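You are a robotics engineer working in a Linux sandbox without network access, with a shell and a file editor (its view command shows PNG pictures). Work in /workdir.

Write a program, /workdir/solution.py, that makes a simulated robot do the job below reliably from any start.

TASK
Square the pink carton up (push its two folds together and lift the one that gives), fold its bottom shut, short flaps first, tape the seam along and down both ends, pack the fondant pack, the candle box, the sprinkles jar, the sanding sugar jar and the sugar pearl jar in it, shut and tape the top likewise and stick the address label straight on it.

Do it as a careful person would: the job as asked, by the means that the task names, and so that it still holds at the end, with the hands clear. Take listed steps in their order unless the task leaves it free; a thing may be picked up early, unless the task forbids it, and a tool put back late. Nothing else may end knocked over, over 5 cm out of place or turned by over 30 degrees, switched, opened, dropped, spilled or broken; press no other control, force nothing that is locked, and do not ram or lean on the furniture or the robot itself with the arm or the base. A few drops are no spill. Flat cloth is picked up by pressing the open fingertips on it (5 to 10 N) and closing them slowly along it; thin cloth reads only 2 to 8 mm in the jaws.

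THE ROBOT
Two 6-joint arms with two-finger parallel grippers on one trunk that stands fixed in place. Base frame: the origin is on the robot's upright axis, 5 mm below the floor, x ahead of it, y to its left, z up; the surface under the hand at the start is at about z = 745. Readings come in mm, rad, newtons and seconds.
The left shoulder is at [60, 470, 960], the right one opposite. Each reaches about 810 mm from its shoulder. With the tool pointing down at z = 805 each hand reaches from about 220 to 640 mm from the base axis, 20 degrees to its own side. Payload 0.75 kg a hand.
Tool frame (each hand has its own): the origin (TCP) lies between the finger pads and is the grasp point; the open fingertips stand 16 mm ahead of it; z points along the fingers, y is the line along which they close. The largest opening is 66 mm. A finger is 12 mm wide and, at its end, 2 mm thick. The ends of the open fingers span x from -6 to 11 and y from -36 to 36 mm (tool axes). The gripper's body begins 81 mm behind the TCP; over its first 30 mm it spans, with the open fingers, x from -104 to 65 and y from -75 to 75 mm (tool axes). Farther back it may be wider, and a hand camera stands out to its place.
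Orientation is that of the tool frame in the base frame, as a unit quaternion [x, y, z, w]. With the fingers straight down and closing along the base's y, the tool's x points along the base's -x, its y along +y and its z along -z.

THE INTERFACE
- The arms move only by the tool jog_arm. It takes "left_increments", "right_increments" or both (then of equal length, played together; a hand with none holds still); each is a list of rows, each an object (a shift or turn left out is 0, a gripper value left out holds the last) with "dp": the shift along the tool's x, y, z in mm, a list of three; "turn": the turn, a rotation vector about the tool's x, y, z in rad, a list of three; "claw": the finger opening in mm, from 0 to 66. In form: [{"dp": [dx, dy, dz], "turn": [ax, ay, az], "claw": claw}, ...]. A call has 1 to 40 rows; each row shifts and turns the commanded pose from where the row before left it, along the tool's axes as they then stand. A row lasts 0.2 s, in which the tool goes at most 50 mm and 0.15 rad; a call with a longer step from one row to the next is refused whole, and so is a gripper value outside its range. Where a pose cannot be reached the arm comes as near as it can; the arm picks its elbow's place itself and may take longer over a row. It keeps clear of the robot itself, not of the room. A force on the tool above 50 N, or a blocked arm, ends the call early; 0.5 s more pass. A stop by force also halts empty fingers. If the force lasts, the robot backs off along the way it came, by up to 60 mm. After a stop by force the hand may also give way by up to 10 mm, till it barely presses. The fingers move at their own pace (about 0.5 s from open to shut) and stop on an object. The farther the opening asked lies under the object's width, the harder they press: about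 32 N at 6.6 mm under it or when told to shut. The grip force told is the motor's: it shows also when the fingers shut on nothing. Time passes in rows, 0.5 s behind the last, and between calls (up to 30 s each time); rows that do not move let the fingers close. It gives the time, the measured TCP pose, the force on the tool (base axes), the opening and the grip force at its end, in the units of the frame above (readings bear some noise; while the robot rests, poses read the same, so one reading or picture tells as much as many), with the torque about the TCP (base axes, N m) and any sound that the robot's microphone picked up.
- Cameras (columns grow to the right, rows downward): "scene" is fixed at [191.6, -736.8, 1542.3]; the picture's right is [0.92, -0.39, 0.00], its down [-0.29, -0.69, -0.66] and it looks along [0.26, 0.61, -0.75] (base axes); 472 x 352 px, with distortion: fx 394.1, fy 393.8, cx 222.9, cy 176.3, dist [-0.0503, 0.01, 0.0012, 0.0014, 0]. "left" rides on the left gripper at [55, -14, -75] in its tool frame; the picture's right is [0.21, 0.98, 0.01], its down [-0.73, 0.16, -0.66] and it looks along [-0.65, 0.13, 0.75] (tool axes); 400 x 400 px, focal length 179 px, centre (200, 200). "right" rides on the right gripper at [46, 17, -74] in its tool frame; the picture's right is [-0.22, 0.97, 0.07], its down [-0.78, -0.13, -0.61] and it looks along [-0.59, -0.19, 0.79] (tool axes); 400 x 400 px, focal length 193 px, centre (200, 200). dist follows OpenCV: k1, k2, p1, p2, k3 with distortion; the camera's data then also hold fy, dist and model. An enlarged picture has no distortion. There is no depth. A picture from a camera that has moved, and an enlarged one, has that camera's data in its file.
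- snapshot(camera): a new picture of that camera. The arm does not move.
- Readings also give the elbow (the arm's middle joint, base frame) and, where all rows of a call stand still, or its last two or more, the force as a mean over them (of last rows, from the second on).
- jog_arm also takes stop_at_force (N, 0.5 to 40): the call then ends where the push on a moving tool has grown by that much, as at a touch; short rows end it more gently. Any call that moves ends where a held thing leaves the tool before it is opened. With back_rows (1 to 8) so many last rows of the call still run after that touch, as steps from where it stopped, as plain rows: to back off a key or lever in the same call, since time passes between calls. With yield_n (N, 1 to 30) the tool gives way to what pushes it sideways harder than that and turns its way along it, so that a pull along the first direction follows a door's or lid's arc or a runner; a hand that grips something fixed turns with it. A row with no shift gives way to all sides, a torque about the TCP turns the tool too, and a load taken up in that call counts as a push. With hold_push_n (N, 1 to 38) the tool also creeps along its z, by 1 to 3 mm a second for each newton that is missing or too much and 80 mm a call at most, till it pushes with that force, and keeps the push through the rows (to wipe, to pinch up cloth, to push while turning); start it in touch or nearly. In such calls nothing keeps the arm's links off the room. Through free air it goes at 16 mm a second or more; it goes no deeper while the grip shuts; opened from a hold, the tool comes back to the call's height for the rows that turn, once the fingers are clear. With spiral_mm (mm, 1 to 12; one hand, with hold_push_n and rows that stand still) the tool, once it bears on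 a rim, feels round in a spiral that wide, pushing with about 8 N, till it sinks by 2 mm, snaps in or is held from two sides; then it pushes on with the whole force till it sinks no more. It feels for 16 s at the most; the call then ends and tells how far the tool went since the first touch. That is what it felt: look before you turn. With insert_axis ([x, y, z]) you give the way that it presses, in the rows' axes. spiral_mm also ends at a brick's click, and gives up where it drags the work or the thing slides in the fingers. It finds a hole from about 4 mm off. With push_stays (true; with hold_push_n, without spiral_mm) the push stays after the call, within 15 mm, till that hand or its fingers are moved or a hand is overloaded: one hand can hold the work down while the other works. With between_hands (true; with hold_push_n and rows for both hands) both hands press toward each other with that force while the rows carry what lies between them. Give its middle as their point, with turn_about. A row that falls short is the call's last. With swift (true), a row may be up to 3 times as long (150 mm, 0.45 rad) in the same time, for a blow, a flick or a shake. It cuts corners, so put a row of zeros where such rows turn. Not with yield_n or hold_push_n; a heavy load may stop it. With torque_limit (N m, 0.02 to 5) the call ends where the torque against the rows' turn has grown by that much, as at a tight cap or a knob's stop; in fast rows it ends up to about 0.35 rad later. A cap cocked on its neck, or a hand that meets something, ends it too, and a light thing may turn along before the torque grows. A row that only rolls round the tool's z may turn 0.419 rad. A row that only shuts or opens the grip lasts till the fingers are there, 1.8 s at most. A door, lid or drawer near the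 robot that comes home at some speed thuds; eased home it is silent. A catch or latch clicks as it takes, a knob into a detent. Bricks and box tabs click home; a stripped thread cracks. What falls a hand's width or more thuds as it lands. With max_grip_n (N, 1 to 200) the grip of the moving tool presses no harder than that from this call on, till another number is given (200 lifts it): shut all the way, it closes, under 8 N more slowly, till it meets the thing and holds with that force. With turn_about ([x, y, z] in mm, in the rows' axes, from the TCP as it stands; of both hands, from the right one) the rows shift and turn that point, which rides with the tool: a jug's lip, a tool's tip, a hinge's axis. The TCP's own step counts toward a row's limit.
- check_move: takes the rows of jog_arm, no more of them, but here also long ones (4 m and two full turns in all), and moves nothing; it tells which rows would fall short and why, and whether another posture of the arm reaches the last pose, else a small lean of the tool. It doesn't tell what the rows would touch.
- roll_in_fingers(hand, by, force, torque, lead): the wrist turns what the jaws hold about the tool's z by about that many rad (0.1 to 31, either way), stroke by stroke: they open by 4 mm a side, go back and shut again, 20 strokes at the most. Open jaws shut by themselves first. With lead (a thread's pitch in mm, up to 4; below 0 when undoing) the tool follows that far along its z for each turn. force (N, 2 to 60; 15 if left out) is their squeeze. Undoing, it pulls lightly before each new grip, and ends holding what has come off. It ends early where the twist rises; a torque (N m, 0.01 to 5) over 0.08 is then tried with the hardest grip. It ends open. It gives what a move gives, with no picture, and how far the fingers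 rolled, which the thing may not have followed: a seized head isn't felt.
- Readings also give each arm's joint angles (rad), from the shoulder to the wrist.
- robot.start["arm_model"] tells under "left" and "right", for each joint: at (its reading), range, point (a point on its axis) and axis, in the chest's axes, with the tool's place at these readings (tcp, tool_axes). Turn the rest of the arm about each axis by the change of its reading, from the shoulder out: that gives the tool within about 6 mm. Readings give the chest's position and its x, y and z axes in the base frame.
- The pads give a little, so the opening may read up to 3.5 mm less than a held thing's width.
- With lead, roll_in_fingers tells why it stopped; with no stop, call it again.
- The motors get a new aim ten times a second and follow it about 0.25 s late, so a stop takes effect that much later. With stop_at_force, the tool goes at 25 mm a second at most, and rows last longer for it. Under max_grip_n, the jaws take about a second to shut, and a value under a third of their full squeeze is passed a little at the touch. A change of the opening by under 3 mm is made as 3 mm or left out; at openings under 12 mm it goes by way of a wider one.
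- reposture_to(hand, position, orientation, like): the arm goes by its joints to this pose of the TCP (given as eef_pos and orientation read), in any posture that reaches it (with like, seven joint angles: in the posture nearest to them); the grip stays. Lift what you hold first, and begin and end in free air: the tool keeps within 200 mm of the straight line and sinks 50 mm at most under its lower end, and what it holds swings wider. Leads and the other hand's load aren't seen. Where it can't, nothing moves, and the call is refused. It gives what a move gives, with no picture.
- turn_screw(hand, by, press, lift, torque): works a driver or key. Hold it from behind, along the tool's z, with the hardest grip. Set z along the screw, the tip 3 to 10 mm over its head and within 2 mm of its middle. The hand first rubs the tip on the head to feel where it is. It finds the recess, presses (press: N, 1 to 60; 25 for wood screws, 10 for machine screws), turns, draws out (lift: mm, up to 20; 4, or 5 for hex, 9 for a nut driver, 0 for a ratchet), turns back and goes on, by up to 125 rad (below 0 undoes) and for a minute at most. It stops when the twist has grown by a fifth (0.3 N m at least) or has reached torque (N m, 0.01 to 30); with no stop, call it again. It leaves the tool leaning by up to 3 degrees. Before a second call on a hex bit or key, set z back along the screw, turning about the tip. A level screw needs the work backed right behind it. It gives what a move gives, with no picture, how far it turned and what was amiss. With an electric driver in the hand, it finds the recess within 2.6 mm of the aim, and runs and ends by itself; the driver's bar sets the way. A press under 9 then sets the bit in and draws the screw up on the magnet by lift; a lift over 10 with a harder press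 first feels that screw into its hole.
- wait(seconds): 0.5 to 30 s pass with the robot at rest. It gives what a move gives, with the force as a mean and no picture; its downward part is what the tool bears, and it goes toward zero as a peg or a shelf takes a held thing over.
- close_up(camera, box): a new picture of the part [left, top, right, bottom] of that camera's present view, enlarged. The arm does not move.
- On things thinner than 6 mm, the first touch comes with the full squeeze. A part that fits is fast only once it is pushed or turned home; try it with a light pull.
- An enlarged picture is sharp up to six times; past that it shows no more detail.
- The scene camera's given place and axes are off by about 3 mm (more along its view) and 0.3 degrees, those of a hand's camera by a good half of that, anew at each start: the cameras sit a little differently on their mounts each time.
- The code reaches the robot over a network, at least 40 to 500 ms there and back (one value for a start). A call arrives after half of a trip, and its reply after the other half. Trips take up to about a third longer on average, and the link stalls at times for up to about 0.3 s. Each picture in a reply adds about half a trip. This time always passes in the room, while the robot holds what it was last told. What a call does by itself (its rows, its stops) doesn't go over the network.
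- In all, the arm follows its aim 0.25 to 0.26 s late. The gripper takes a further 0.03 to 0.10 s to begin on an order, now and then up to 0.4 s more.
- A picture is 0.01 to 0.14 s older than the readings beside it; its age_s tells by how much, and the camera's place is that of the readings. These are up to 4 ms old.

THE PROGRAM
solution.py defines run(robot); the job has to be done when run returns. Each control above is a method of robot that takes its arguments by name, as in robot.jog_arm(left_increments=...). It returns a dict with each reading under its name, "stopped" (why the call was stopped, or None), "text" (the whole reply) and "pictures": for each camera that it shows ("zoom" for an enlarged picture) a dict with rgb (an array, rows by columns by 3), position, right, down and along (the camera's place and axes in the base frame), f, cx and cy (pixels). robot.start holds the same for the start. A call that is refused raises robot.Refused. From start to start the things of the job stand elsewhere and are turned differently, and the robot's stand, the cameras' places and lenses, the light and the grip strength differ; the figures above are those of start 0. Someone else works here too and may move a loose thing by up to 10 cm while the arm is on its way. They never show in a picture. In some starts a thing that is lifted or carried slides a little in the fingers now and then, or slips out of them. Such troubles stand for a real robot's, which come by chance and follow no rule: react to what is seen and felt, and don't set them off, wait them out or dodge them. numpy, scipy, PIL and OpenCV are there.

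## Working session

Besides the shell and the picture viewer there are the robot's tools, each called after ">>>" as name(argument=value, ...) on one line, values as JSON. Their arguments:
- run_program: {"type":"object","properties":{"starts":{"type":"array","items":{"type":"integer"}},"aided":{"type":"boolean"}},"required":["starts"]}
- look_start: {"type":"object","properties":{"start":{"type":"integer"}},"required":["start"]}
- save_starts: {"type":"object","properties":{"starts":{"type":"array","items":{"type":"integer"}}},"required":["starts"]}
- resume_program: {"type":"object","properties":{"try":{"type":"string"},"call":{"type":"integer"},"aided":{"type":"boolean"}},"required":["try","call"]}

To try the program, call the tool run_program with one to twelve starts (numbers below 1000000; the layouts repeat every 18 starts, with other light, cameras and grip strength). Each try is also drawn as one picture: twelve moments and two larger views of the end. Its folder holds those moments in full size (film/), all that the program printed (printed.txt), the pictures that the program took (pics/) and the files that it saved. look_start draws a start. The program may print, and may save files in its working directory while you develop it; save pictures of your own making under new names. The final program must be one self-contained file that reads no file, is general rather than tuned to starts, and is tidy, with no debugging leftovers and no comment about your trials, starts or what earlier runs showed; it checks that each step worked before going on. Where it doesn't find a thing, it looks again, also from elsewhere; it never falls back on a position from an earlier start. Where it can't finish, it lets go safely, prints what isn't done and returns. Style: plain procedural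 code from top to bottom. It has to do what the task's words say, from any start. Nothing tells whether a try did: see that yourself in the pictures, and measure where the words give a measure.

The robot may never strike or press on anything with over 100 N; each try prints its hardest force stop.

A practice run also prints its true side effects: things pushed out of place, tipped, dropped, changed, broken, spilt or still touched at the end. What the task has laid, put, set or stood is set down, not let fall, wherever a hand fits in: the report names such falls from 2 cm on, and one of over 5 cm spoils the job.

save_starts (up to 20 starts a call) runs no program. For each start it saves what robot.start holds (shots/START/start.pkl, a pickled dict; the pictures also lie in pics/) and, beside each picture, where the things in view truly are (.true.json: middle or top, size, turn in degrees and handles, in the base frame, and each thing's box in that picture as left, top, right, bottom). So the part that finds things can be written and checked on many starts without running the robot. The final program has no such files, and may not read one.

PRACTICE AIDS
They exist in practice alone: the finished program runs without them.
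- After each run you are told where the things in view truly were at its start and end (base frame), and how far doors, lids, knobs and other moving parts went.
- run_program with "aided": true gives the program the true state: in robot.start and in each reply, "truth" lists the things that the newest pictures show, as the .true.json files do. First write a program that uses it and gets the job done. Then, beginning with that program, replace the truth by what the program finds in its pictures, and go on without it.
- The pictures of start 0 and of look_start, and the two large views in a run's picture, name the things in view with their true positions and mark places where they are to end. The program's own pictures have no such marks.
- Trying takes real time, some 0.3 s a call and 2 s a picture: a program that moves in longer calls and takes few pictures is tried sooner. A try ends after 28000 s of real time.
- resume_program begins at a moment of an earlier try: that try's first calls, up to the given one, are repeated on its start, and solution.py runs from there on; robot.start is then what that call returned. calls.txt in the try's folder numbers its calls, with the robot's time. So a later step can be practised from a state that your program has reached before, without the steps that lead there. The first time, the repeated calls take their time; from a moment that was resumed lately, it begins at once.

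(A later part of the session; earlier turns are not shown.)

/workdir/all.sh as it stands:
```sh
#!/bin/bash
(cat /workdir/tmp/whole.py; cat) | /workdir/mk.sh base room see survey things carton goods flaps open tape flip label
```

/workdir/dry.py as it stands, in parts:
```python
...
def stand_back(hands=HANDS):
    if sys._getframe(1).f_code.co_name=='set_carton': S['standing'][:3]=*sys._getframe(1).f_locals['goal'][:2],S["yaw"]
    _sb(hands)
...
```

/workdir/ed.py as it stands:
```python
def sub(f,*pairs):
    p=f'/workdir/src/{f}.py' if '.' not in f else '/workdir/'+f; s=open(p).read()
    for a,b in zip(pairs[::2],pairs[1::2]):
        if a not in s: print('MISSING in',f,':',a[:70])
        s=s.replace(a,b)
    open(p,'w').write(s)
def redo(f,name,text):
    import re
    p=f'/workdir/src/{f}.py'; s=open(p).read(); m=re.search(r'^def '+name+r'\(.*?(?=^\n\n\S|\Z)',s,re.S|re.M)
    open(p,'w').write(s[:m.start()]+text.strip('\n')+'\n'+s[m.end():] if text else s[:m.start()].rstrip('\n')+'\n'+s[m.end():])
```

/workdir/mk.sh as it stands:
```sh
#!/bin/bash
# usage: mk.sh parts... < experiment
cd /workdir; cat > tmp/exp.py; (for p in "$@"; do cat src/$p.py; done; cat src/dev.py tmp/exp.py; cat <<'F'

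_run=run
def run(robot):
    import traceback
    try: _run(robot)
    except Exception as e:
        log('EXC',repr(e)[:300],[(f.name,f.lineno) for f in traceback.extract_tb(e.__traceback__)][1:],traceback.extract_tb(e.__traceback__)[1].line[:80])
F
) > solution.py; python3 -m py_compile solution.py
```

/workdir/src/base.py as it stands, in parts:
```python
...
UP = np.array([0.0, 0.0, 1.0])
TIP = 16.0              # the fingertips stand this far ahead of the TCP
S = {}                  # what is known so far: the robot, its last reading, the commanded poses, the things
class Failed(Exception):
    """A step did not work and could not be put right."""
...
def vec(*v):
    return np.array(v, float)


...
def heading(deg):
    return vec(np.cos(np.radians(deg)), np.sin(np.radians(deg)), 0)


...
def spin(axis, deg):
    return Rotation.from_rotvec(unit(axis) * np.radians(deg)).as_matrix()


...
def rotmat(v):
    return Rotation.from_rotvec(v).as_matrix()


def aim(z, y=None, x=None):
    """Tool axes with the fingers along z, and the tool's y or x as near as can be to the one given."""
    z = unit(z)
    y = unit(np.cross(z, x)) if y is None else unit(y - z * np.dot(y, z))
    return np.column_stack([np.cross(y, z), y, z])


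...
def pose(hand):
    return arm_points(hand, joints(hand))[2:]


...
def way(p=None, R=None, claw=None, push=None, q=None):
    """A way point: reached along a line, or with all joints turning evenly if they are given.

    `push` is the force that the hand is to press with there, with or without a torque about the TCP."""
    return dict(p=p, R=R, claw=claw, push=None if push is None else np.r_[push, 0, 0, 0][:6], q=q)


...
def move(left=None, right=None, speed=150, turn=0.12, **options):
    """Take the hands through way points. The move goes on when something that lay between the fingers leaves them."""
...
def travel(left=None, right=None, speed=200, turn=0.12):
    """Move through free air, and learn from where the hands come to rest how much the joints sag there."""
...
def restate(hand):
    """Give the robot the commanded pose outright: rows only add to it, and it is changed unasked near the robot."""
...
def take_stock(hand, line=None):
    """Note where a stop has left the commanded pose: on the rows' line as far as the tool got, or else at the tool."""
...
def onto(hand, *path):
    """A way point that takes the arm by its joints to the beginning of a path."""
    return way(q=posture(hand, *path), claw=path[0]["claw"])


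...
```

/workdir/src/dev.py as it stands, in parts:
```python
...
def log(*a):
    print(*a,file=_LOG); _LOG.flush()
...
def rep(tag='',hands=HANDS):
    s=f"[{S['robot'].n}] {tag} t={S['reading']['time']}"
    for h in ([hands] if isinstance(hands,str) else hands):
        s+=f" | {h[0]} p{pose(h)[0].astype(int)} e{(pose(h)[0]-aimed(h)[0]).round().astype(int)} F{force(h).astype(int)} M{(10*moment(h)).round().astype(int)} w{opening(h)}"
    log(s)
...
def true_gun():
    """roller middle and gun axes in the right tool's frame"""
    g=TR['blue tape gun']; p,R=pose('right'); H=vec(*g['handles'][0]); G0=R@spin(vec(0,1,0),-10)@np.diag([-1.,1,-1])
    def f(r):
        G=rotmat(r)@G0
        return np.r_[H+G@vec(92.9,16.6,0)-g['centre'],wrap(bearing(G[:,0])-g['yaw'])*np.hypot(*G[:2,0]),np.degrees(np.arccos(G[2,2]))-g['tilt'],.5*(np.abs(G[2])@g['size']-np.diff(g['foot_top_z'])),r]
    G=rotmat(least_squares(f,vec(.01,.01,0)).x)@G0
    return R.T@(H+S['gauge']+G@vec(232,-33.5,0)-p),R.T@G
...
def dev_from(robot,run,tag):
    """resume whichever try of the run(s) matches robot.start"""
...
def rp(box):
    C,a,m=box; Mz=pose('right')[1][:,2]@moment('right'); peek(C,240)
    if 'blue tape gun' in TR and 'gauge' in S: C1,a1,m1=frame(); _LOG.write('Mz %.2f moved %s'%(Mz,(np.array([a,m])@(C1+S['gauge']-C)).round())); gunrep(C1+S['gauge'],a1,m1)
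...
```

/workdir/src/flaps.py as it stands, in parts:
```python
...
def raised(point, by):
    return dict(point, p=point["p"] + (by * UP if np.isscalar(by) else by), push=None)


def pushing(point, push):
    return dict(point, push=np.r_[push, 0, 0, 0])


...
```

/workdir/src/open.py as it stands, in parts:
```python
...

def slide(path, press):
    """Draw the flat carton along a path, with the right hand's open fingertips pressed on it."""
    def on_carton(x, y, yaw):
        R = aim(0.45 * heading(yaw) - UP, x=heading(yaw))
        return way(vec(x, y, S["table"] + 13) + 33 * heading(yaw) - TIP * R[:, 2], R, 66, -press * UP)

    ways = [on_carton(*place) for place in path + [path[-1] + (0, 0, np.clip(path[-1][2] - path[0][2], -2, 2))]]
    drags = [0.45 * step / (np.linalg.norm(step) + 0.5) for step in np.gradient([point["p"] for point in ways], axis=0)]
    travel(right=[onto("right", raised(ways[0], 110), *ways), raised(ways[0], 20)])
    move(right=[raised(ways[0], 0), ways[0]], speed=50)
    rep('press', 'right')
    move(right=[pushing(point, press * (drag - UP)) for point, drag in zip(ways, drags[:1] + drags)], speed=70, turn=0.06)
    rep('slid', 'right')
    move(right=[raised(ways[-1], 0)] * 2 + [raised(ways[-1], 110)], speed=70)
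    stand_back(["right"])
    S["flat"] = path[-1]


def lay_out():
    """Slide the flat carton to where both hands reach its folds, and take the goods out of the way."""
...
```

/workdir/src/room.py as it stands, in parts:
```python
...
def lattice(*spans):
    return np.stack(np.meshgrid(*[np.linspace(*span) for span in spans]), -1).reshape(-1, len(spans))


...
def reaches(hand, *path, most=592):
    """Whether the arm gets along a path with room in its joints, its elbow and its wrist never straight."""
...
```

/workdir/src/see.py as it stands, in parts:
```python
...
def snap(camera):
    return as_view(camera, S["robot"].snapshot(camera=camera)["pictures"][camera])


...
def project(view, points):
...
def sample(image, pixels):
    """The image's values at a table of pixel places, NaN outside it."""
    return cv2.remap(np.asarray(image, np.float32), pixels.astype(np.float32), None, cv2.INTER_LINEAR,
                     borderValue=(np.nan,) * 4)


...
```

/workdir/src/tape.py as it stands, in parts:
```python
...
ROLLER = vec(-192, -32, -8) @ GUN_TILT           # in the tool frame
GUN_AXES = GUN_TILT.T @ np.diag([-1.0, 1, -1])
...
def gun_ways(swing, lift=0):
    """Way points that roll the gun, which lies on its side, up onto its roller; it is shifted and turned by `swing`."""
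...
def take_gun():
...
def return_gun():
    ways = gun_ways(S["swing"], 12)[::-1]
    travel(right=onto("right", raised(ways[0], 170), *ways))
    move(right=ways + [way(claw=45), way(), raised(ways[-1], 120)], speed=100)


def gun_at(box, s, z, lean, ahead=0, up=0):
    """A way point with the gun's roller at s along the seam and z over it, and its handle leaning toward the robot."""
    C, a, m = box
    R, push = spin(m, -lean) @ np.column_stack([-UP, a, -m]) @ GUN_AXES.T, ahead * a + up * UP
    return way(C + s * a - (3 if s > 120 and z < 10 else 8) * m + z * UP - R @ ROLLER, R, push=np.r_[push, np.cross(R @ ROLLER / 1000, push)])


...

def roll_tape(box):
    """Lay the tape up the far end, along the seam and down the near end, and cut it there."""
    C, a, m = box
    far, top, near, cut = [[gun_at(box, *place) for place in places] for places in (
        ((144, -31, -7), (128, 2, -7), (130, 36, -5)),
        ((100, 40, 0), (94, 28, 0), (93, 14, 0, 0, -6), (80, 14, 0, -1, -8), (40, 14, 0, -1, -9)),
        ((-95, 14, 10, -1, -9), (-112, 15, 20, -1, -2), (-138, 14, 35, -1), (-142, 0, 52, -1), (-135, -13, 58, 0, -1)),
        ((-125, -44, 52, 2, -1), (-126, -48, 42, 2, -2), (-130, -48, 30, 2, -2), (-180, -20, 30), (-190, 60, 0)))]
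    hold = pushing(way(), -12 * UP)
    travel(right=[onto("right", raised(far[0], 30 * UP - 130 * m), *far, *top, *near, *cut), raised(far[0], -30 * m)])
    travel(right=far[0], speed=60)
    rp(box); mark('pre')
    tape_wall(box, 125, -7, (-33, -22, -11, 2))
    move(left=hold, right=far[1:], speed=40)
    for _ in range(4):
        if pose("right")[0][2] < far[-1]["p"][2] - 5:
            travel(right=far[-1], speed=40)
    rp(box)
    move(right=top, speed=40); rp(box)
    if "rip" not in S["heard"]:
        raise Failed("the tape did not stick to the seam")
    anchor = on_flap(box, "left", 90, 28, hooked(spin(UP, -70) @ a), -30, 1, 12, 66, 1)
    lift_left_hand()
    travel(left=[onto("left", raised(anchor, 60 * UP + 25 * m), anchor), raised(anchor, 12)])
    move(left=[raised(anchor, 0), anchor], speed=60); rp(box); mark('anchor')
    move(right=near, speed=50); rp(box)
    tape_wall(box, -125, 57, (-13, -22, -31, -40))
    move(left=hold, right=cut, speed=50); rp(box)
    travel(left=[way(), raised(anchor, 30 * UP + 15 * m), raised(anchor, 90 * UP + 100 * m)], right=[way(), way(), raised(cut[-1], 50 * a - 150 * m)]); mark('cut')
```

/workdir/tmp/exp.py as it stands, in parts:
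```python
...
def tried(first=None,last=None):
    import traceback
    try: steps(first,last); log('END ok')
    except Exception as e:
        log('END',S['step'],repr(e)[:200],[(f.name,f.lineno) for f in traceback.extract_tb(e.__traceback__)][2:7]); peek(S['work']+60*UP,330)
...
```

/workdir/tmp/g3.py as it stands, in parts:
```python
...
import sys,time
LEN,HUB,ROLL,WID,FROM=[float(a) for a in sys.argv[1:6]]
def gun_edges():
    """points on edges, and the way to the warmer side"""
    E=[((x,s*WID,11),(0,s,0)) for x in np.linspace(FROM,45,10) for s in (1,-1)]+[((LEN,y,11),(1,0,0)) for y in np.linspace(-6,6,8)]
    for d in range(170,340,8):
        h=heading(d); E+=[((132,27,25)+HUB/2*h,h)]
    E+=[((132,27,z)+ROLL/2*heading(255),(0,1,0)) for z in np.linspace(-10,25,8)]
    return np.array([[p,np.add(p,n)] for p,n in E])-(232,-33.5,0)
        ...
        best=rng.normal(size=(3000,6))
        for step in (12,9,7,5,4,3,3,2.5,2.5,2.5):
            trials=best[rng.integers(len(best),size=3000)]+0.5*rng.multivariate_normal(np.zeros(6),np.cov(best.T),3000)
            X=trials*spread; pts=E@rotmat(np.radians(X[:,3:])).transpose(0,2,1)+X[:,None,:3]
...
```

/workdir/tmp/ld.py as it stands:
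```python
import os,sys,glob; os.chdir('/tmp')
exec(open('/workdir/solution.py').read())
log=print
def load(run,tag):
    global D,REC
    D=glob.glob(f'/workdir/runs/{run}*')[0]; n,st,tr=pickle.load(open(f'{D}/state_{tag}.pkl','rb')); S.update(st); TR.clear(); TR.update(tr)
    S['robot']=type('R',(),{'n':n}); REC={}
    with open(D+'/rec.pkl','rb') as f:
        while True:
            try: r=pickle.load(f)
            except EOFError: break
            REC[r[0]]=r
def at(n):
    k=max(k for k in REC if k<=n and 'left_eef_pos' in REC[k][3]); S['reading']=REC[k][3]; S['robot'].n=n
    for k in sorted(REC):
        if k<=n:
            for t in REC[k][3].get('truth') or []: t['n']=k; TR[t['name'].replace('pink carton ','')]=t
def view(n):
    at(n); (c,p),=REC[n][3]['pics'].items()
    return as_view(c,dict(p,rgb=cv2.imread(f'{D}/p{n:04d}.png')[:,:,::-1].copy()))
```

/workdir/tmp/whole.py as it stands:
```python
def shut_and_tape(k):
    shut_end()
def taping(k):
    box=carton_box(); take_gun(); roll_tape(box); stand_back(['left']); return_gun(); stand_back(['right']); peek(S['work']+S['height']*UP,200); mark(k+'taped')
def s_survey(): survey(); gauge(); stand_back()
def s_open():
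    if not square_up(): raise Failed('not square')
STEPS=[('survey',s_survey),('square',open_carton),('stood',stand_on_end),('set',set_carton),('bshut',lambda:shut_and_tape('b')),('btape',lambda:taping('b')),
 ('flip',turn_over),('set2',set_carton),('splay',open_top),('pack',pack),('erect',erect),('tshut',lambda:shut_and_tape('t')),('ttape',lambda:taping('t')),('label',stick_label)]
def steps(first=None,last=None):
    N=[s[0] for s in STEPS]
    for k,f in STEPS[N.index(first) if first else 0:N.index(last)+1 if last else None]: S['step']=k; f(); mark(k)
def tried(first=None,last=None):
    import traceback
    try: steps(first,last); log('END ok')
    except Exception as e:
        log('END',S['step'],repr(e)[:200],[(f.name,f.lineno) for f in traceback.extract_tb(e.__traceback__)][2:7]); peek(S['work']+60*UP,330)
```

```bash
cd /workdir && sed -i 's/LEN,HUB,ROLL,WID,FROM=\[float(a) for a in sys.argv\[1:6\]\]/LEN,HUB,ROLL,WID,FROM,HZ=[float(a) for a in sys.argv[1:7]]/; s/E+=\[((132,27,25)+HUB/E+=[((132,27,HZ)+HUB/; s/for step in (12,9,7,5,4,3,3,2.5,2.5,2.5)/for step in np.maximum(12*0.82**np.arange(18),2.5)/; s/+0.5\*rng.multi/+0.9*rng.multi/' tmp/g3.py; for a in "73 75 108 10 -50 25" "73 75 108 10 -50 24" "73 75 108 10 -50 23" "73 75 108 10 -35 23"; do echo $a; python3 -W ignore tmp/g3.py $a | cut -c1-84; done
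```

```text
73 75 108 10 -50 25
119 195 err [-2.4 -0.6 10. ] [-0.5  3.6  0.7] x [-17.   -0.7   2.3  -0.4  11.9   0.9
119 200 err [-0.4 -0.5  8.9] [0.  3.6 1. ] x [-16.1  -0.6   0.9  -0.7  12.1   0.9] s
120 192 err [-0.7 -0.   0.8] [2.5 1.  0.5] x [-3.4 -1.6  1.2 -0.3 20.9  0.4] sd [0.1
120 197 err [-1.4 -0.3  2.9] [1.7 1.4 0.5] x [-3.7 -2.1  0.7  0.2 21.1  0.7] sd [0.1
121 163 err [ 2.3 -0.2  2.3] [-0.6  0.1  0.1] x [-5.1 -0.8 14.4  1.2 -7.9  0.3] sd [
121 168 err [-2.8 -0.4 10.5] [-1.1  3.1 -0.1] x [-5.3 -1.1 13.8  0.6 -4.9 -0. ] sd [
73 75 108 10 -50 24
119 195 err [-0.   0.7  8. ] [-0.9  3.2  0.5] x [-14.7  -0.1   1.4  -0.7  11.5   0.6
119 200 err [2.1 0.4 1.7] [0.8 1.5 0.8] x [-14.9  -1.    0.9   0.1  10.1   0.8] sd [
120 192 err [-0.   0.5 -1. ] [2.2 0.6 0.4] x [-2.7 -1.4  0.6 -0.6 20.5  0.3] sd [0.1
120 197 err [-0.3  0.3  1. ] [1.4 1.  0.3] x [-2.5 -1.9 -0.1 -0.  20.7  0.6] sd [0. 
121 163 err [3.5 0.1 0.4] [-0.6 -0.4  0.1] x [-4.8 -0.8 14.   1.3 -8.4  0.3] sd [0. 
121 168 err [-1.  -0.2  7.1] [-1.1  2.  -0.2] x [-5.2 -1.1 13.7  0.6 -6.  -0.1] sd [
73 75 108 10 -50 23
119 195 err [2.  1.3 1. ] [-0.1  1.2  0.3] x [-14.   -0.6   1.5   0.1   9.5   0.5] s
119 200 err [ 2.6  0.7 -0.5] [1.1 1.  0.8] x [-14.8  -1.1   0.6   0.5   9.6   0.8] s
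120 192 err [ 1.   1.1 -2.8] [2.  0.3 0.3] x [-1.6 -1.2 -0.2 -0.8 20.1  0.1] sd [0. 
120 197 err [ 0.5  0.9 -0.7] [1.  0.7 0.2] x [-1.7 -1.6 -0.7 -0.5 20.3  0.4] sd [0. 
121 163 err [ 4.6  0.8 -1.1] [-0.5 -0.8 -0.1] x [-4.4 -0.6 13.8  1.4 -8.8  0.2] sd [
121 168 err [-0.3  0.   6.3] [-0.8  1.9 -0.1] x [-4.6 -1.1 13.2  0.9 -6.  -0. ] sd [
73 75 108 10 -35 23
119 195 err [1.8 1.7 6. ] [-1.5  2.7  0.2] x [-13.1   0.4   0.7  -1.4  11.    0.3] s
119 200 err [1.7 0.7 5. ] [-0.3  2.6  0.7] x [-14.5  -0.1  -0.   -1.   11.2   0.6] s
120 192 err [ 0.4  1.  -2.9] [2.1 0.2 0.3] x [-2.2 -1.3  0.2 -0.7 20.   0.1] sd [0. 
120 197 err [ 1.   1.  -1.1] [1.1 0.6 0.2] x [-1.2 -1.6 -0.8 -0.4 20.2  0.3] sd [0. 
121 163 err [0.6 1.  8.6] [-0.4  3.1 -0. ] x [-2.  -0.4 12.1  1.5 -4.9  0.2] sd [0. 
121 168 err [0.3 0.4 7.3] [-0.9  2.5 -0.2] x [-2.9 -0.8 12.3  0.8 -5.4 -0.1] sd [0. 
```

```bash
cd /workdir && cat src/carton.py src/room.py
```

```text
# ---------------------------------------------------------------- seeing the carton

FLAPS = ("near", "left", "far", "right")


def tube_faces(folds, corner=90, open_below=True):
    """The carton about its middle: x along the seam, z along the tube; the upper flaps are folded in as given."""
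    side = 76.7 * heading(corner)
    corners = [vec(-111.7, 0, 0) - side, vec(-111.7, 0, 0) + side, vec(111.7, 0, 0) + side, vec(111.7, 0, 0) - side]
    faces = [] if open_below else [corners - 49 * UP]
    for i, fold in enumerate(folds):
        p, q, hinge = corners[i], corners[(i + 1) % 4], (48, 52)[i % 2] * UP
        along = unit(q - p)
        ray, low = 74 * spin(along, fold) @ UP, hinge + (73 if open_below else 1) * UP
        faces += [(p - low, q - low, q + hinge, p + hinge),
                  hinge + np.array([p + 4 * along, q - 4 * along, q - 4 * along + ray, p + 4 * along + ray])]
    return np.array(faces)


def lying_faces(x, y, yaw, corner):
    """The carton lying on a long wall, whose middle is at x, y."""
    faces = tube_faces((0, 0, 0, 0), corner) + 78.2 * heading(corner)
    return faces @ np.array([heading(yaw), UP, heading(yaw + 90)]) + (x, y, S["table"])


def standing_faces(x, y, yaw, corner, *folds):
    return tube_faces(folds, corner, S["height"] > 150) @ spin(UP, yaw).T + (x, y, S["table"] + S["height"] - 50.5)


def match_carton(shape, first, spread):
    """Fit shape(numbers) to the pink in new pictures. Gives the numbers, and whether they fit well."""
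    views, first, spread = [snap(camera) for camera in HANDS + ("scene",)], np.array(first, float), np.array(spread, float)
    maps = [pink(view, 0.05) for view in views]
    gains = [np.nan_to_num(shown - 0.4) / (covered(view, shape(*first)).sum() + 3000) for view, shown in zip(views, maps)]

    def overlap(numbers):
        faces = shape(*numbers)
        return sum(gain[covered(view, faces) > 0].sum() for view, gain in zip(views, gains))

    def scene(numbers):
        faces = shape(*numbers)
        return [(view, faces) for view in views]

    nudges = np.pad(lattice((-1, 1, 3), (-1, 1, 3), (-0.6, 0.6, 3)), ((0, 0), (0, len(first) - 3)))
    for steps in ((20, 12, 8, 5), (80, 50, 35, 20, 20, 12, 12, 8, 5)):
        numbers = first
        for step in steps:
            numbers = max(numbers + step * nudges, key=overlap)
        for fold in np.eye(len(first))[4:]:
            numbers = numbers + fold * max(range(-130, 91, 10), key=lambda by: overlap(numbers + by * fold) - abs(by) / 8000 - (abs(numbers @ fold + by) > 95))
        numbers, doubt, agree = fit(scene, numbers, spread, maps, (8, 6, 4, 3, 2))
        masks = [covered(view, shape(*numbers)) > 0 for view in views]
        inside = np.nanmean(np.concatenate([shown[mask] for shown, mask in zip(maps, masks)]))
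        slack = [2 + int(2 * view["f"] / np.linalg.norm(rims(shape(*numbers)) - view["eye"], axis=-1).min()) for view in views]
        around = np.nanmean(np.concatenate([shown[swollen(mask, k + 4) & ~swollen(mask, k)] for shown, mask, k in zip(maps, masks, slack)]).round())
        carton_log(shape, numbers, views, inside, around, agree)
        if inside > 0.45 and around < 0.06:
            return numbers, True
    return numbers, False


def stand_back(hands=HANDS):
    """Take the hands up and aside, to where their cameras see the work place."""
    places = {"left": vec(330, 290 if S["carton blocks"] else 130, 290), "right": vec(260, -380, 300)}
    travel(**{hand: onto(hand, looking(places[hand] + S["table"] * UP, S["work"] + vec(0, -30, 60), 0)) for hand in hands})


def see_flat_carton():
    S["flat"], found = match_carton(lambda *numbers: flat_faces(*numbers, S["table"]), S["flat"], (12, 12, 5))
    if not found:
        raise Failed("the flat carton is not to be seen")


def carton_box():
    """The middle between the upper hinges of the standing carton, the way along its seam and the way to the left."""
    x, y, yaw = S["standing"][:3]
    return vec(x, y, S["table"] + S["height"]), heading(yaw), heading(yaw + 90)


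def locate_carton():
    S["standing"], found = match_carton(standing_faces, np.r_[S["standing"][:3], 90, S["folds"]], (12, 12, 5, 3, 5, 5, 5, 5))
    if not found:
        raise Failed("the carton does not stand as it should")
    return carton_box()


def see_carton():
    top = carton_box()[0]
    travel(right=onto("right", looking(top + (-90, -60, 225), top, 0)))
    return locate_carton()


# ---------------------------------------------------------------- room for the hands

def block(centre, axes, size, round=False):
    return dict(centre=np.array(centre, float), axes=axes, size=np.array(size, float), round=round)


PLATFORM = block((0, 0, 783), np.eye(3), (356, 1200, 100))      # that the arms stand on


def gaps(points, blocks):
    """The distance from each point to the nearest of the blocks, below zero inside one."""
    least = np.full(points.shape[:-1], 1000.0)
    for b in blocks:
        local = np.abs((points - b["centre"]) @ b["axes"])
        if b["round"]:
            local[..., 0], local[..., 1] = np.hypot(local[..., 0], local[..., 1]), 0
        out = local - b["size"] / 2
        least = np.minimum(least, np.linalg.norm(np.maximum(out, 0), axis=-1) + np.minimum(out.max(-1), 0))
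    return least


def lattice(*spans):
    return np.stack(np.meshgrid(*[np.linspace(*span) for span in spans]), -1).reshape(-1, len(spans))


def footprint(thing):
    ring = np.array([heading(deg) for deg in range(0, 360, 15)])
    ring = ring / (1 if thing["round"] else np.abs(ring).max(1)[:, None])
    return thing["centre"] + (np.vstack([ring, ring + UP]) * thing["size"] / 2) @ thing["axes"].T


FINGERS = lattice((-1, 1, 3), (-1, 1, 2), (0, 1, 7)).T
GRIPPER = np.vstack([lattice((-25, 25, 2), (-75, 75, 9), (-111, -81, 3)), lattice((40, 65, 2), (-30, 30, 4), (-100, -70, 3)),
                     lattice((-111, -60, 4), (-21, 21, 3), (-140, -96, 3)), lattice((-35, 35, 3), (-35, 35, 3), (-200, -120, 4))])


def hand_points(p, R, claw):
    u, v, t = FINGERS
    fingers = np.column_stack([u * (7 + 23 * t), v * (claw / 2 + 2 + 19 * np.minimum(1.8 * t, 1)), TIP - 97 * t])
    return p + np.vstack([fingers, GRIPPER]) @ R.T


def stretch(hand, p, R):
    return np.linalg.norm(p - HAND * R[:, 2] - vec(60, 470 * SIDE[hand], 960) - S["base"][hand])


def reaches(hand, *path, most=592):
    """Whether the arm gets along a path with room in its joints, its elbow and its wrist never straight."""
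    if max(stretch(hand, w["p"], w["R"]) for w in path) > most:
        return False
    try:
        steps = course(hand, *path)
    except Failed:
        return False
    return joint_room(steps) > 0.08 and steps[:, 4].min() > 0.2


def obstacles(but=None):
    return [b for name, b in S["things"].items() if name != but] + S["carton blocks"] + [PLATFORM]
```

```bash
cd /workdir && cat src/flaps.py src/flip.py src/label.py
```

```text
# ---------------------------------------------------------------- the flaps

def flap_hinge(box, flap):
    """The way out of the carton at an upper flap, the way along its hinge, the hinge's middle and its length."""
    C, a, m = box
    return {"near": (-a, m, C - 111.5 * a - 3.5 * UP, 146), "far": (a, m, C + 111.5 * a - 3.5 * UP, 146),
            "left": (m, a, C + 76.5 * m, 220), "right": (-m, a, C - 76.5 * m, 220)}[flap]


def on_flap(box, flap, angle, radius, R, along=0.0, face=1, press=0.0, claw=0, finger=0):
    """A way point with the fingertips on a flap that is folded in by `angle`, on its outer (1) or inner (-1) face.

    `along` is the place along the hinge, ahead or to the left; `finger` picks one fingertip of an open hand."""
    out, side, hinge, _ = flap_hinge(box, flap)
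    s, c = np.sin(np.radians(angle)), np.cos(np.radians(angle))
    normal = face * (c * out + s * UP)
    tip = hinge + along * side + radius * (c * UP - s * out) + 3 * normal
    return way(tip - R @ vec(0, finger * (claw / 2 + 1), TIP), R, claw, -press * normal)


def raised(point, by):
    return dict(point, p=point["p"] + (by * UP if np.isscalar(by) else by), push=None)


def pushing(point, push):
    return dict(point, push=np.r_[push, 0, 0, 0])


def slant(direction, pitch):
    return unit(direction) * np.cos(np.radians(pitch)) - UP * np.sin(np.radians(pitch))


def hooked(direction):
    """Tool axes that slant down in that direction with one finger above the other, so that its pad faces downward."""
    return aim(slant(direction, 48), x=np.cross(UP, direction))


def set_carton(within=9, aside=0):
    """Draw the standing carton by its right flap to the work place, or so far to the right of it."""
    goal = S["work"] - (0, aside, 0)
    for attempt in range(6):
        box = C, a, m = see_carton()
        shift_by, turn_by = (goal - C) * (1, 1, 0), wrap(S["yaw"] - bearing(a))
        if max(np.linalg.norm(shift_by), 2.6 * abs(turn_by)) < within + 1.5 * attempt:
            return box
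        fold, swing = min(S["standing"][7], 0), []
        p = C - 76.5 * m + 55 * spin(a, -fold) @ UP
        for t in np.linspace(0, 1, 6):
            Q = spin(UP, turn_by * t)
            swing.append(way(C + shift_by * t + Q @ (p - C), Q @ spin(a, -fold) @ aim((0.3 * (Q @ a)[0] + fold / 80) * a - UP, x=-a)))
        before, after = [raised(point, -65 * point["R"][:, 2]) for point in (swing[0], swing[-1])]
        travel(right=onto("right", dict(before, claw=60), *swing))
        move(right=[swing[0], way(claw=0), way()] + swing + [way(), way(claw=40), way(), after], speed=80, turn=0.08)
        stand_back(["right"])
        S["standing"][:3] = *goal[:2], S["yaw"]
    raise Failed("the carton could not be set in its place")


def splay(flap):
    """Bend an upper flap outward with one hand, while the other one holds the carton by a short flap."""
    box = C, a, m = carton_box()
    hand, other = HANDS if flap in ("left", "near") else HANDS[::-1]
    held, most = "far" if flap == "near" else "near", 100 if flap in HANDS else 85
    out, _, _, length = flap_hinge(box, flap)
    R = {"left": aim(0.4 * a - m - UP, x=-UP), "right": aim(0.6 * m - UP, x=-UP)}
    arc = [on_flap(box, flap, angle, radius, R[hand], -50 * (flap in HANDS), -1, press) for angle, radius, press in
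           ((25, 70, 0), (10, 55, 0), (-0.3 * most, 48, 2), (-0.6 * most, 48, 3), (-0.8 * most, 48, 4), (-most, 48, 5), (-0.5 * most, 52, 0))]
    angle = S["standing"][4 + FLAPS.index(held)]
    if angle > -15:
        grip = on_flap(box, held, angle, 48, aim(-0.8 * SIDE[other] * m - UP, x=-SIDE[other] * m), 15 * SIDE[other], 0, 0, 40)
        off = raised(grip, -70 * grip["R"][:, 2])
    else:
        grip, off = on_flap(box, held, angle, 14, R[other], face=-1), on_flap(box, held, 15, 70, R[other])
    travel(**{hand: [onto(hand, raised(arc[0], 45), *arc), arc[0]], other: [onto(other, raised(off, 30), grip), off]})
    move(**{other: [grip, way(claw=0), way()]}, speed=80)
    move(**{hand: arc[1:-1], other: [pushing(way(), -press * out * length / 220) for press in (3.5, 3.5, 2.5, 1.5)]}, speed=70)
    rep(); peek(C, 240)
    move(**{hand: [arc[-1], raised(arc[-1], 70)], other: [way(), way(claw=off["claw"]), off, raised(off, 30)]}, speed=100)
    S["folds"][FLAPS.index(flap)] = -0.5 * most
    stand_back()


def open_top():
    """Bend all four upper flaps outward till they stay clear of the gripper."""
    for flap in ("left", "right", "near", "far"):
        for _ in range(3):
            splay(flap)
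            set_carton()
            if S["standing"][4 + FLAPS.index(flap)] < -30:
                break
        else:
            raise Failed(f"the {flap} top flap does not stay open")


def erect():
    """Stand the long top flaps up again."""
    box = C, a, m = set_carton(12)
    arcs = {}
    for hand in HANDS:
        R = aim(-SIDE[hand] * m - 0.45 * UP, x=-UP)
        arcs[hand] = [on_flap(box, hand, angle, radius, R, press=press, claw=50) for angle, radius, press in
                      ((-75, 100, 0), (-55, 55, 1), (-25, 55, 3), (6, 55, 4), (-40, 60, 0))]
    travel(**{hand: [onto(hand, raised(arc[0], 90), *arc), arc[0]] for hand, arc in arcs.items()})
    move(**{hand: arc[1:] + [raised(arc[-1], 130)] for hand, arc in arcs.items()}, speed=70)
    S["folds"][[1, 3]] = -20
    stand_back()


def fold_far_flap():
    """Hold the carton by its near flap, draw the far one in, and take that end's edge between the right fingers."""
    box = C, a, m = S["box"] = see_carton()
    start, R = min(S["standing"][4], S["standing"][6], 0) - 5, aim(-0.8 * m - UP, x=-m)
    gather = ((start - 20, 65 - start / 2, 0), (start, 58, 0.5), (0, 55, 1))
    hold = [on_flap(box, "near", angle, radius, R, 15, 1, press, 50, 1) for angle, radius, press in gather] + [on_flap(box, "near", 3, 55, R, 15)]
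    pull = [on_flap(box, "far", angle, radius, aim(np.interp(angle, (-40, 75), (0.5, 0)) * m - UP, x=m), -8, 1, press, 50, 1)
            for angle, radius, press in gather + ((25, 58, 2), (50, 58, 3), (80, 54, 4), (110, 50, 4))]
    travel(left=[onto("left", raised(hold[0], 50), *hold), hold[0]], right=[onto("right", raised(pull[0], 50), *pull), pull[0]])
    move(left=hold[1:] + [way()] * 3, right=pull[1:3], speed=60)
    move(left=[pushing(hold[-1], press * a) for press in (2, 2.5, 1.5, 0)], right=pull[3:], speed=60)
    tips(); peek(C, 240)
    move(right=[raised(pull[-1], 80), astride(12, 66, 56), astride(14, 0, 56)], speed=80)
    if S["height"] > 150:
        move(right=[astride(16, -30, 60, 4), astride(8, -30, 19, 4)] + [astride(8, -30, 19, 4)] * 10, speed=60)
        tips(); peek(C, 240)
        move(right=astride(13, -30, 30, 4))
    else:
        move(right=[astride(16, -20, 60, 12), astride(20, -20, 48, 12)], speed=60)
    tips(); peek(C, 240); mark('far')
    travel(left=[way(claw=40), way(), way(hold[-1]["p"] - 60 * R[:, 2])])


def astride(inside, height, claw, press=0):
    """A way point with one of the right fingers outside the far wall and the other over the far flap."""
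    C, a, m = S["box"]
    return way(C + (111.5 - inside) * a + (height + TIP - 3.5) * UP, aim(-UP, x=m), claw, -press * UP)


def fork(angle, radius, along, ahead, down, roll=0, claw=66):
    """A way point with one of the left fingers on the near flap and the other one outside the left flap."""
    a = S["box"][1]
    R = spin(slant(a, 24), roll) @ aim(slant(a, 24), x=-UP)
    return pushing(on_flap(S["box"], "near", angle, radius, R, along, claw=claw, finger=-1), ahead * a - down * UP)


def rolled_fork():
    """Way points that fold the left flap halfway with the outer finger, so that it keeps the far flap down."""
    return [fork(95, 47, along, 0, 10, roll, claw) for along, roll, claw in ((14, 0, 66), (30, 15, 66), (30, 50, 66), (30, 80, 54), (30, 90, 42))]


def fold_near_flap():
    """Push the near flap in. The far one cannot be creased far in over the goods, so there it is held down."""
    push = [fork(*step) for step in ((-25, 65, 36, 0, 0), (0, 62, 36, 1, 0), (25, 62, 30, 3, 1), (50, 62, 20, 3, 2), (75, 56, 14, 1.5, 4), (94, 48, 12, 1, 14))]
    travel(left=[onto("left", raised(push[0], 60), *push), push[0]])
    move(left=push[1:], speed=60)
    if S["height"] < 150:
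        move(left=rolled_fork(), speed=40)
    tips(); peek(S["box"][0], 240); mark('fork')
    move(right=[astride(16, -20, 60), astride(16, 10, 60), astride(16, 90, 60)], speed=80)


def fold_right_flap():
    """Fold the right flap over the short ones, and draw the left hand out as it comes down.

    The upper finger ends on the flap and the lower one at the wall, where it keeps the carton from sliding."""
    box = C, a, m = S["box"]
    arc = [on_flap(box, "right", angle, radius, hooked(m), -62, 1, press, 66, 1) for angle, radius, press in
           ((-35, 65, 0), (0, 58, 2), (25, 58, 4), (50, 56, 5), (65, 50, 6), (75, 47, 8), (90, 45, 11))]
    travel(right=[onto("right", raised(arc[0], 70), *arc), arc[0]])
    move(right=arc[1:-2], speed=60)
    rep(); peek(C, 240); mark('right')
    if S["height"] < 150:
        move(left=rolled_fork()[::-1], speed=40)
        rep(); peek(C, 240)
    p = aimed("left")[0]
    move(left=[way(p + 3 * UP - 15 * a, claw=66), way(p - 50 * a + 10 * UP), way(p - 75 * a + 28 * UP)], right=arc[-2:], speed=60)
    travel(left=way(aimed("left")[0] + 60 * UP + 40 * m))
    S["folds"] = vec(90, 0, 90, 90)
    mark('out')


def fold_left_flap():
    box = C, a, m = locate_carton()
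    start = S["standing"][5]
    fold = [on_flap(box, "left", angle, 58, hooked(spin(UP, -40) @ a), -80, 1, press) for angle, press in
            zip(np.r_[start - 35, np.linspace(start, 90, 5)], (0, 1, 3, 4, 5, 8))]
    travel(left=[onto("left", raised(fold[0], 70), *fold), fold[0]])
    move(left=fold[1:], speed=60)
    rep('crease')


def hold_seam(beyond):
    """Set the left finger so far beyond the seam that its pad holds both long flaps; the right hand holds them meanwhile."""
    S["folds"] = vec(90, 90, 90, 50)
    box = C, a, m = see_carton()
    both = [on_flap(box, "right", angle, 46, aim(-UP, x=-a), 10, 1, press, 66, -1) for angle, press in ((15, 0), (45, 2), (70, 5), (90, 14))]
    travel(right=[onto("right", raised(both[0], 70), *both), both[0]])
    move(right=both[1:], speed=60)
    S["folds"][:] = 90
    box = C, a, m = locate_carton()
    hold = on_flap(box, "left", 90, 76.5 + beyond, hooked(spin(UP, -40) @ a), -88, 1, 12, 66, 1)
    travel(left=[way(), way(aimed("left")[0] + 35 * UP - 5 * a), raised(hold, 60 * UP - 14 * a), raised(hold, 20 * UP - 10 * a)], speed=80)
    travel(left=raised(hold, 10), speed=40)
    move(left=[raised(hold, 0), hold, hold], speed=40)
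    rep('hold'); peek(C, 240)
    travel(right=[way(), raised(both[-1], 100)])


def shut_end():
    """Fold the upper flaps, the short ones first, and leave the left hand holding them down."""
    fold_far_flap()
    fold_near_flap()
    fold_right_flap()
    fold_left_flap()
    travel(right=[way()] + [way(aimed("right")[0] + up * UP - back * S["box"][2]) for up, back in ((30, 30), (90, 120))])
    beyond = 7
    for _ in range(4):
        hold_seam(beyond)
        see_carton()
        left, right = S["standing"][[5, 7]]
        if min(left, right) > 70:
            return stand_back(["right"])
        beyond += 4 * np.sign(left - right)
        lift_left_hand()
        S["folds"] = vec(90, 50, 90, 50)
        fold_left_flap()
    raise Failed("the long flaps could not be held shut")


def lift_left_hand():
    p, (_, a, m) = aimed("left")[0], carton_box()
    travel(left=[way(), way(p + 25 * UP - 25 * a), way(p + 110 * UP - 40 * a + 60 * m)])


def turn_over():
    """Clamp the carton between the fingertips of both hands, lift it, turn it end over end and set it down."""
    C, a, m = see_carton()
    choose_work_place(103)

    def clamp(hand, turned, height, tilt, gap=0, press=10):
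        inward = -SIDE[hand] * m
        if hand == "left":
            R = spin(m, turned - 20) @ aim(slant(inward, 45 * tilt), x=-a) @ spin(UP, turned / 15)
        else:
            R = spin(m, turned - 36) @ aim(inward, x=UP) @ spin(vec(0, 1, 0), -13 * tilt)
        middle = (C + (S["work"] - C) * turned / 180) * (1, 1, 0) + (S["table"] + height) * UP
        return way(middle - (78 + gap) * inward - TIP * R[:, 2], R, 0 if hand == "left" else 66, press * inward)

    steps = [(0, 106, 1, 40, 0), (0, 106, 1, 0, 0), (0, 106, 1)] + [(turned, 200, 0) for turned in range(0, 181, 30)] + [(180, 110, -1), (180, 66, -1)]
    ways = {hand: [clamp(hand, *step) for step in steps] for hand in HANDS}
    travel(**{hand: [onto(hand, clamp(hand, 0, 190, 1, 70, 0), *ways[hand]), ways[hand][0]] for hand in HANDS})
    for i, j in ((1, 4), (4, 10), (10, 12)):
        move(**{hand: ways[hand][i:j] for hand in HANDS}, speed=80, turn=0.1); rep(); peek(C, 280)
    move(**{hand: [clamp(hand, 180, 70, -1, 0, 0), clamp(hand, 180, 90, -1, 40, 0), raised(clamp(hand, 165, 90, -1, 50, 0), 120)] for hand in HANDS})
    stand_back()
    S.update(height=103, standing=np.r_[S["work"][:2], bearing(a)], folds=np.zeros(4))


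# ---------------------------------------------------------------- the label

def take_label():
    """Pinch the label's free end and draw it off the feeder. Gives how far it is turned in the fingers."""
    def ways_at(skew, pitch):
        x, y, yaw = S["seen"]["label"][:3]
        e, R = heading(yaw), aim(slant(heading(yaw - skew), pitch), x=heading(yaw - skew + 90))
        p = vec(x, y, S["table"] + 74.5) - 42 * e - TIP * R[:, 2]
        return [way(p - back * e + up * UP, R, claw) for back, up, claw in
                ((40, 70, 60), (40, 0, 30), (0, 0, 30), (0, 0, 0), (0, 0, 0), (30, 5, 0), (100, 35, 0), (100, 140, 0))]

    def merit(angles):
        ways = ways_at(*angles)
        room = min(gaps(hand_points(w["p"], w["R"], 30), carton_blocks(S["box"], {}) + [PLATFORM]).min() for w in ways)
        return 1000 * reaches("left", *ways) + 5 * min(room, 12) - abs(angles[0]) - 2 * angles[1]

    for _ in range(5):
        before, (skew, pitch) = S["seen"]["label"], max(lattice((0, 40, 5), (20, 30, 3)), key=merit)
        log('label', skew, pitch)
        travel(left=onto("left", *ways_at(skew, pitch)))
        look_for("label", "left")
        if np.abs(S["seen"]["label"] - before).max() < 12:
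            ways = ways_at(skew, pitch)
            travel(left=ways[1])
            move(left=ways[2:], speed=45, max_grip_n=200)
            rep('label', 'left'); peek(aimed('left')[0], 200)
            return skew
    raise Failed("the label could not be taken")


def stick_label():
    C, a, m = S["box"] = see_carton()
    skew = take_label()
    R = spin(UP, -skew) @ aim(slant(a, 25), x=m)
    for aside in (0, 10, 20, 30):
        middle = C + aside * m + 3 * UP
        lay = [way(middle + s * a + h * UP - TIP * R[:, 2], R) for s, h in ((-22, 85), (-22, 63), (-26, 48), (-37, 23), (-42, 6))]
        if reaches("left", *lay):
            break
    log('label', skew, aside)

    def dab(s, R, claw, press):
        point = way(middle + s * a - TIP * R[:, 2], R, claw, -press * UP)
        return [raised(point, 16), raised(point, 0), point, point, raised(point, 0), raised(point, 16)]

    travel(left=[onto("left", *lay), lay[1]])
    move(left=lay[2:], speed=40); peek(C, 150)
    tack = dab(35, aim(0.3 * m - UP, x=m), 0, 8)
    travel(right=[onto("right", raised(tack[0], 50), *tack), tack[0]])
    move(right=tack[1:4], speed=40)
    move(left=[way(claw=10), way(), raised(lay[-1], 7 * UP - 34 * a)], speed=40); peek(C, 150)
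    move(right=tack[4:] + [raised(tack[-1], 20)], left=[way(), way(), raised(lay[-1], 90 * UP - 34 * a + 150 * m)])
    dabs = [point for s in (45, 22, 0, -22, -45) for point in dab(s, aim(-UP, x=-a), 44, 10)]
    travel(right=onto("right", raised(dabs[0], 10), *dabs))
    move(right=dabs + [raised(dabs[-1], 80)], speed=50)
    stand_back(); peek(C, 150)
```

```bash
cd /workdir && cat > tmp/e.py <<'E'
from ed import *
sub('tape','''def gun_at(box, s, z, lean, ahead=0, up=0):''','''def see_held_gun():
    """Find how the gun sits in the fingers, from where its blue and orange parts end. Tells whether it sits well."""
    view, (p, R), chance, spread = snap("right"), pose("right"), np.random.default_rng(0), vec(8, 1.5, 5, 1.5, 10, 1)
    edges = ([((x, 10 * side, 11), (0, side, 0)) for x, side in lattice((-50, 45, 10), (-1, 1, 2))]
             + [((72.5, y, 11), (1, 0, 0)) for y in np.linspace(-6, 6, 8)]
             + [((132, 27, 23) + 37.5 * heading(deg), heading(deg)) for deg in range(170, 340, 8)]
             + [((118, -25, z), (0, 1, 0)) for z in np.linspace(-10, 25, 8)])
    points = ROLLER + (np.cumsum(edges, axis=1).reshape(-1, 3) - (232, -33.5, 0)) @ GUN_AXES.T
    best = chance.normal(size=(3000, 6))
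    for step in np.maximum(12 * 0.82 ** np.arange(18), 2.5):
        trials = chance.choice(best, 3000) + 0.9 * chance.multivariate_normal(np.zeros(6), np.cov(best.T), 3000)
        shifts, turns = np.hsplit(trials * spread, 2)
        pixels = project(view, p + (points @ rotmat(np.radians(-turns)) + shifts[:, None]) @ R.T)
        at, warmer = pixels[:, ::2], pixels[:, 1::2] - pixels[:, ::2]
        warmer *= step / (np.linalg.norm(warmer, axis=2, keepdims=True) + 1e-6)
        warmth = cv2.GaussianBlur(view["tint"][..., 0] - view["tint"][..., 1], (0, 0), step / 2.5)
        scores = np.nansum(np.tanh((sample(warmth, at + warmer) - sample(warmth, at - warmer)) / 0.6), 1) - 0.15 * (trials ** 2).sum(1)
        best = trials[np.argsort(scores)[-100:]]
    x, _, z, _, pitch, _ = best.mean(0) * spread
    S["gun"] = spin(vec(0, 1, 0), pitch) @ ROLLER + (x, 0, z), spin(vec(0, 1, 0), pitch) @ GUN_AXES
    log(f"[{S['robot'].n}] held gun", vec(x, z, pitch), 'err', S["gun"][0] - true_gun()[0], round(scores.max()))
    return abs(x) < 18 and abs(z) < 9 and abs(pitch) < 12


def gun_at(box, s, z, lean, ahead=0, up=0):''',
'''    C, a, m = box
    R, push = spin(m, -lean) @ np.column_stack([-UP, a, -m]) @ GUN_AXES.T, ahead * a + up * UP
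    return way(C + s * a - (3 if s > 120 and z < 10 else 8) * m + z * UP - R @ ROLLER, R, push=np.r_[push, np.cross(R @ ROLLER / 1000, push)])''',
'''    (C, a, m), (roller, axes) = box, S.get("gun", (ROLLER, GUN_AXES))
    R, push = spin(m, -lean) @ np.column_stack([-UP, a, -m]) @ axes.T, ahead * a + up * UP
    return way(C + s * a - 2 * m + z * UP - R @ roller, R, push=np.r_[push, np.cross(R @ roller / 1000, push)])''',
'''    ways = gun_ways(S["swing"], 12)[::-1]
''','''    ways = gun_ways(S["swing"], 12)[::-1]
    del S["gun"]
''',
'''    far, top, near, cut = [[gun_at(box, *place) for place in places] for places in (
        ((144, -31, -7), (128, 2, -7), (130, 36, -5)),
        ((100, 40, 0), (94, 28, 0), (93, 14, 0, 0, -6), (80, 14, 0, -1, -8), (40, 14, 0, -1, -9)),
        ((-95, 14, 10, -1, -9), (-112, 15, 20, -1, -2), (-138, 14, 35, -1), (-142, 0, 52, -1), (-135, -13, 58, 0, -1)),
        ((-125, -44, 52, 2, -1), (-126, -48, 42, 2, -2), (-130, -48, 30, 2, -2), (-180, -20, 30), (-190, 60, 0)))]
    hold = pushing(way(), -12 * UP)
    travel(right=[onto("right", raised(far[0], 30 * UP - 130 * m), *far, *top, *near, *cut), raised(far[0], -30 * m)])
    travel(right=far[0], speed=60)
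''','''    hold = pushing(way(), -12 * UP)
    far = tape_ways(box)[0]
    travel(right=raised(far[0], -30 * m))
    travel(right=far[0], speed=60)
''',
'''    rp(box)
    move(right=top, speed=40)''','''    rp(box)
    see_held_gun()
    _, top, near, cut = tape_ways(box)
    move(right=top, speed=40)''',
'''def roll_tape(box):''','''def tape_ways(box):
    """The gun's way points at the far end, on the seam, at the near end and for the cut."""
    return [[gun_at(box, *place) for place in places] for places in (
        ((144, -31, -7), (128, 2, -7), (130, 36, -5)),
        ((100, 40, 0), (94, 28, 0), (93, 14, 0, 0, -6), (80, 14, 0, -1, -8), (40, 14, 0, -1, -9)),
        ((-95, 14, 10, -1, -9), (-112, 15, 20, -1, -2), (-138, 14, 35, -1), (-142, 0, 52, -1), (-135, -13, 58, 0, -1)),
        ((-125, -44, 52, 2, -1), (-126, -48, 42, 2, -2), (-130, -48, 30, 2, -2), (-180, -20, 30), (-190, 60, 0)))]


def bring_gun(box):
    """Fetch the gun to the carton's far end, and take it anew if it has slid far in the fingers."""
    for attempt in range(S.get('first', 0), 4):
        take_gun()
        travel(right=onto("right", raised(tape_ways(box)[0][0], 30 * UP - 130 * box[2])))
        if (see_held_gun() or attempt > 1) and reaches("right", *sum(tape_ways(box), []), most=604):
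            return
        return_gun()
    raise Failed("the tape gun does not stay firm in the fingers")


def roll_tape(box):''')
sub('tmp/whole.py','take_gun()','bring_gun(box)')
redo('open','slide','''def slide(path, press):
    """Draw the flat carton along a path, with the right hand's open fingertips pressed on it."""
    def on_carton(x, y, yaw):
        return way(vec(x, y, S["table"] + 11 + TIP) + 33 * heading(yaw), aim(-UP, x=heading(yaw)), 66, -press * UP)

    ways = [on_carton(*place) for place in path + [path[-1] + (0, 0, np.clip(path[-1][2] - path[0][2], -2, 2))]]
    drags = [0.45 * step / (np.linalg.norm(step) + 0.5) for step in np.gradient([point["p"] for point in ways], axis=0)]
    travel(right=[onto("right", raised(ways[0], 110), *ways), raised(ways[0], 20)])
    move(right=[raised(ways[0], 0), ways[0]], speed=50)
    rep('press', 'right')
    move(right=[pushing(point, press * (drag - UP)) for point, drag in zip(ways, drags[:1] + drags)], speed=45, turn=0.05, hold_push_n=press - 3)
    rep('slid', 'right')
    take_stock("right")
    restate("right")
    rep('freed', 'right')
    move(right=way(pose("right")[0] + 110 * UP), speed=90)
    stand_back(["right"])
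    S["flat"] = path[-1]
''')
sub('carton','around < 0.06','around < 0.1')
E
python3 tmp/e.py; grep -h "carton \[" runs/11[68]*/log.txt | awk '{for(i=1;i<=NF;i++) if($i=="out" && $(i+1)>0.035) print}' | cut -c1-170; cat ed.py | head -30
```

```text
[167] carton [ 420. -166.  -12.   89.   90.   -1.   90.   86.] err [ 0.6  1.3 -0.7] 88 in 0.80 out 0.04 [37 31 63]
[554] carton [ 417. -160.  -16.   92.   90.   11.   90.   91.] err [ 0.6  1.3 -0.9] 88 in 0.88 out 0.04 [16 45 67]
[157] carton [ 417. -155.   -6.   88.   90.    0.   90.   90.] err [ 0.4 -0.3  0.2] 88 in 0.86 out 0.04 [46 23 59]
[253] carton [ 421. -166.  -16.   92.   10.  -60.    0.    4.] err [-1.  -0.9 -0.1] 88 in 0.81 out 0.05 [53 78 86]
[264] carton [ 429. -181.  -18.   92.    1.  -60.    0.  -51.] err [-0.2 -0.9  0.9] 88 in 0.82 out 0.06 [82 63 40]
[126] carton [ 474. -205. -101.   91.    7.  -41.    7.   19.] err [-31.9  12.8 -18.8] 83 in 0.77 out 0.15 [21 10 26]
[536] carton [ 410. -155.   -9.   89.   90.   13.   90.   92.] err [-1.8  0.7 -0.8] 92 in 0.89 out 0.04 [50 63 52]
[182] carton [ 419. -159.  -12.   88.   90.   91.   84.   89.] err [-0.6 -0.   0.2] 89 in 0.91 out 0.05 [ 9 19 63]
[142] carton [ 423. -153.  -10.   90.   90.   92.   89.   89.] err [ 1.6  0.4 -0.7] 91 in 0.96 out 0.04 [13 27 44]
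[112] carton [ 443. -213.  -98.   90.   -1.  -40.   30.   20.] err [-77.3  -1.5 -19.4] 85 in 0.61 out 0.33 [ 2 19  3]
[132] carton [ 444. -154.   -7.   88.   90.   -1.   90.   90.] err [ 0.9  0.7 -0.1] 87 in 0.89 out 0.05 [27 41 77]
[144] carton [ 439. -156.   -8.   90.   90.   92.   90.   91.] err [ 1.2  0.7 -0. ] 89 in 0.91 out 0.07 [14 35 51]
[144] carton [ 439. -156.   -8.   90.   90.   92.   90.   91.] err [ 1.2  0.7 -0. ] 89 in 0.91 out 0.07 [14 35 51]
def sub(f,*pairs):
    p=f'/workdir/src/{f}.py' if '.' not in f else '/workdir/'+f; s=open(p).read()
    for a,b in zip(pairs[::2],pairs[1::2]):
        if a not in s: print('MISSING in',f,':',a[:70])
        s=s.replace(a,b)
    open(p,'w').write(s)
def redo(f,name,text):
    import re
    p=f'/workdir/src/{f}.py'; s=open(p).read(); m=re.search(r'^def '+name+r'\(.*?(?=^\n\n\S|\Z)',s,re.S|re.M)
    open(p,'w').write(s[:m.start()]+text.strip('\n')+'\n'+s[m.end():] if text else s[:m.start()].rstrip('\n')+'\n'+s[m.end():])
```

```bash
cd /workdir && cat > tmp/e.py <<'E'
from ed import *
sub('open','''    take_stock("right")
    restate("right")
    rep('freed', 'right')
    move(right=way(pose("right")[0] + 110 * UP), speed=90)
''','''    move(right=[raised(ways[-1], 0)] * 2 + [raised(ways[-1], 110)], speed=70)
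    restate("right")
''')
E
python3 tmp/e.py; ./all.sh <<'E'
def run(robot):
    dev_from(robot,'118_start','bshut'); S['first']=2; tried('btape','btape')
E
```

```text
(no output)
```

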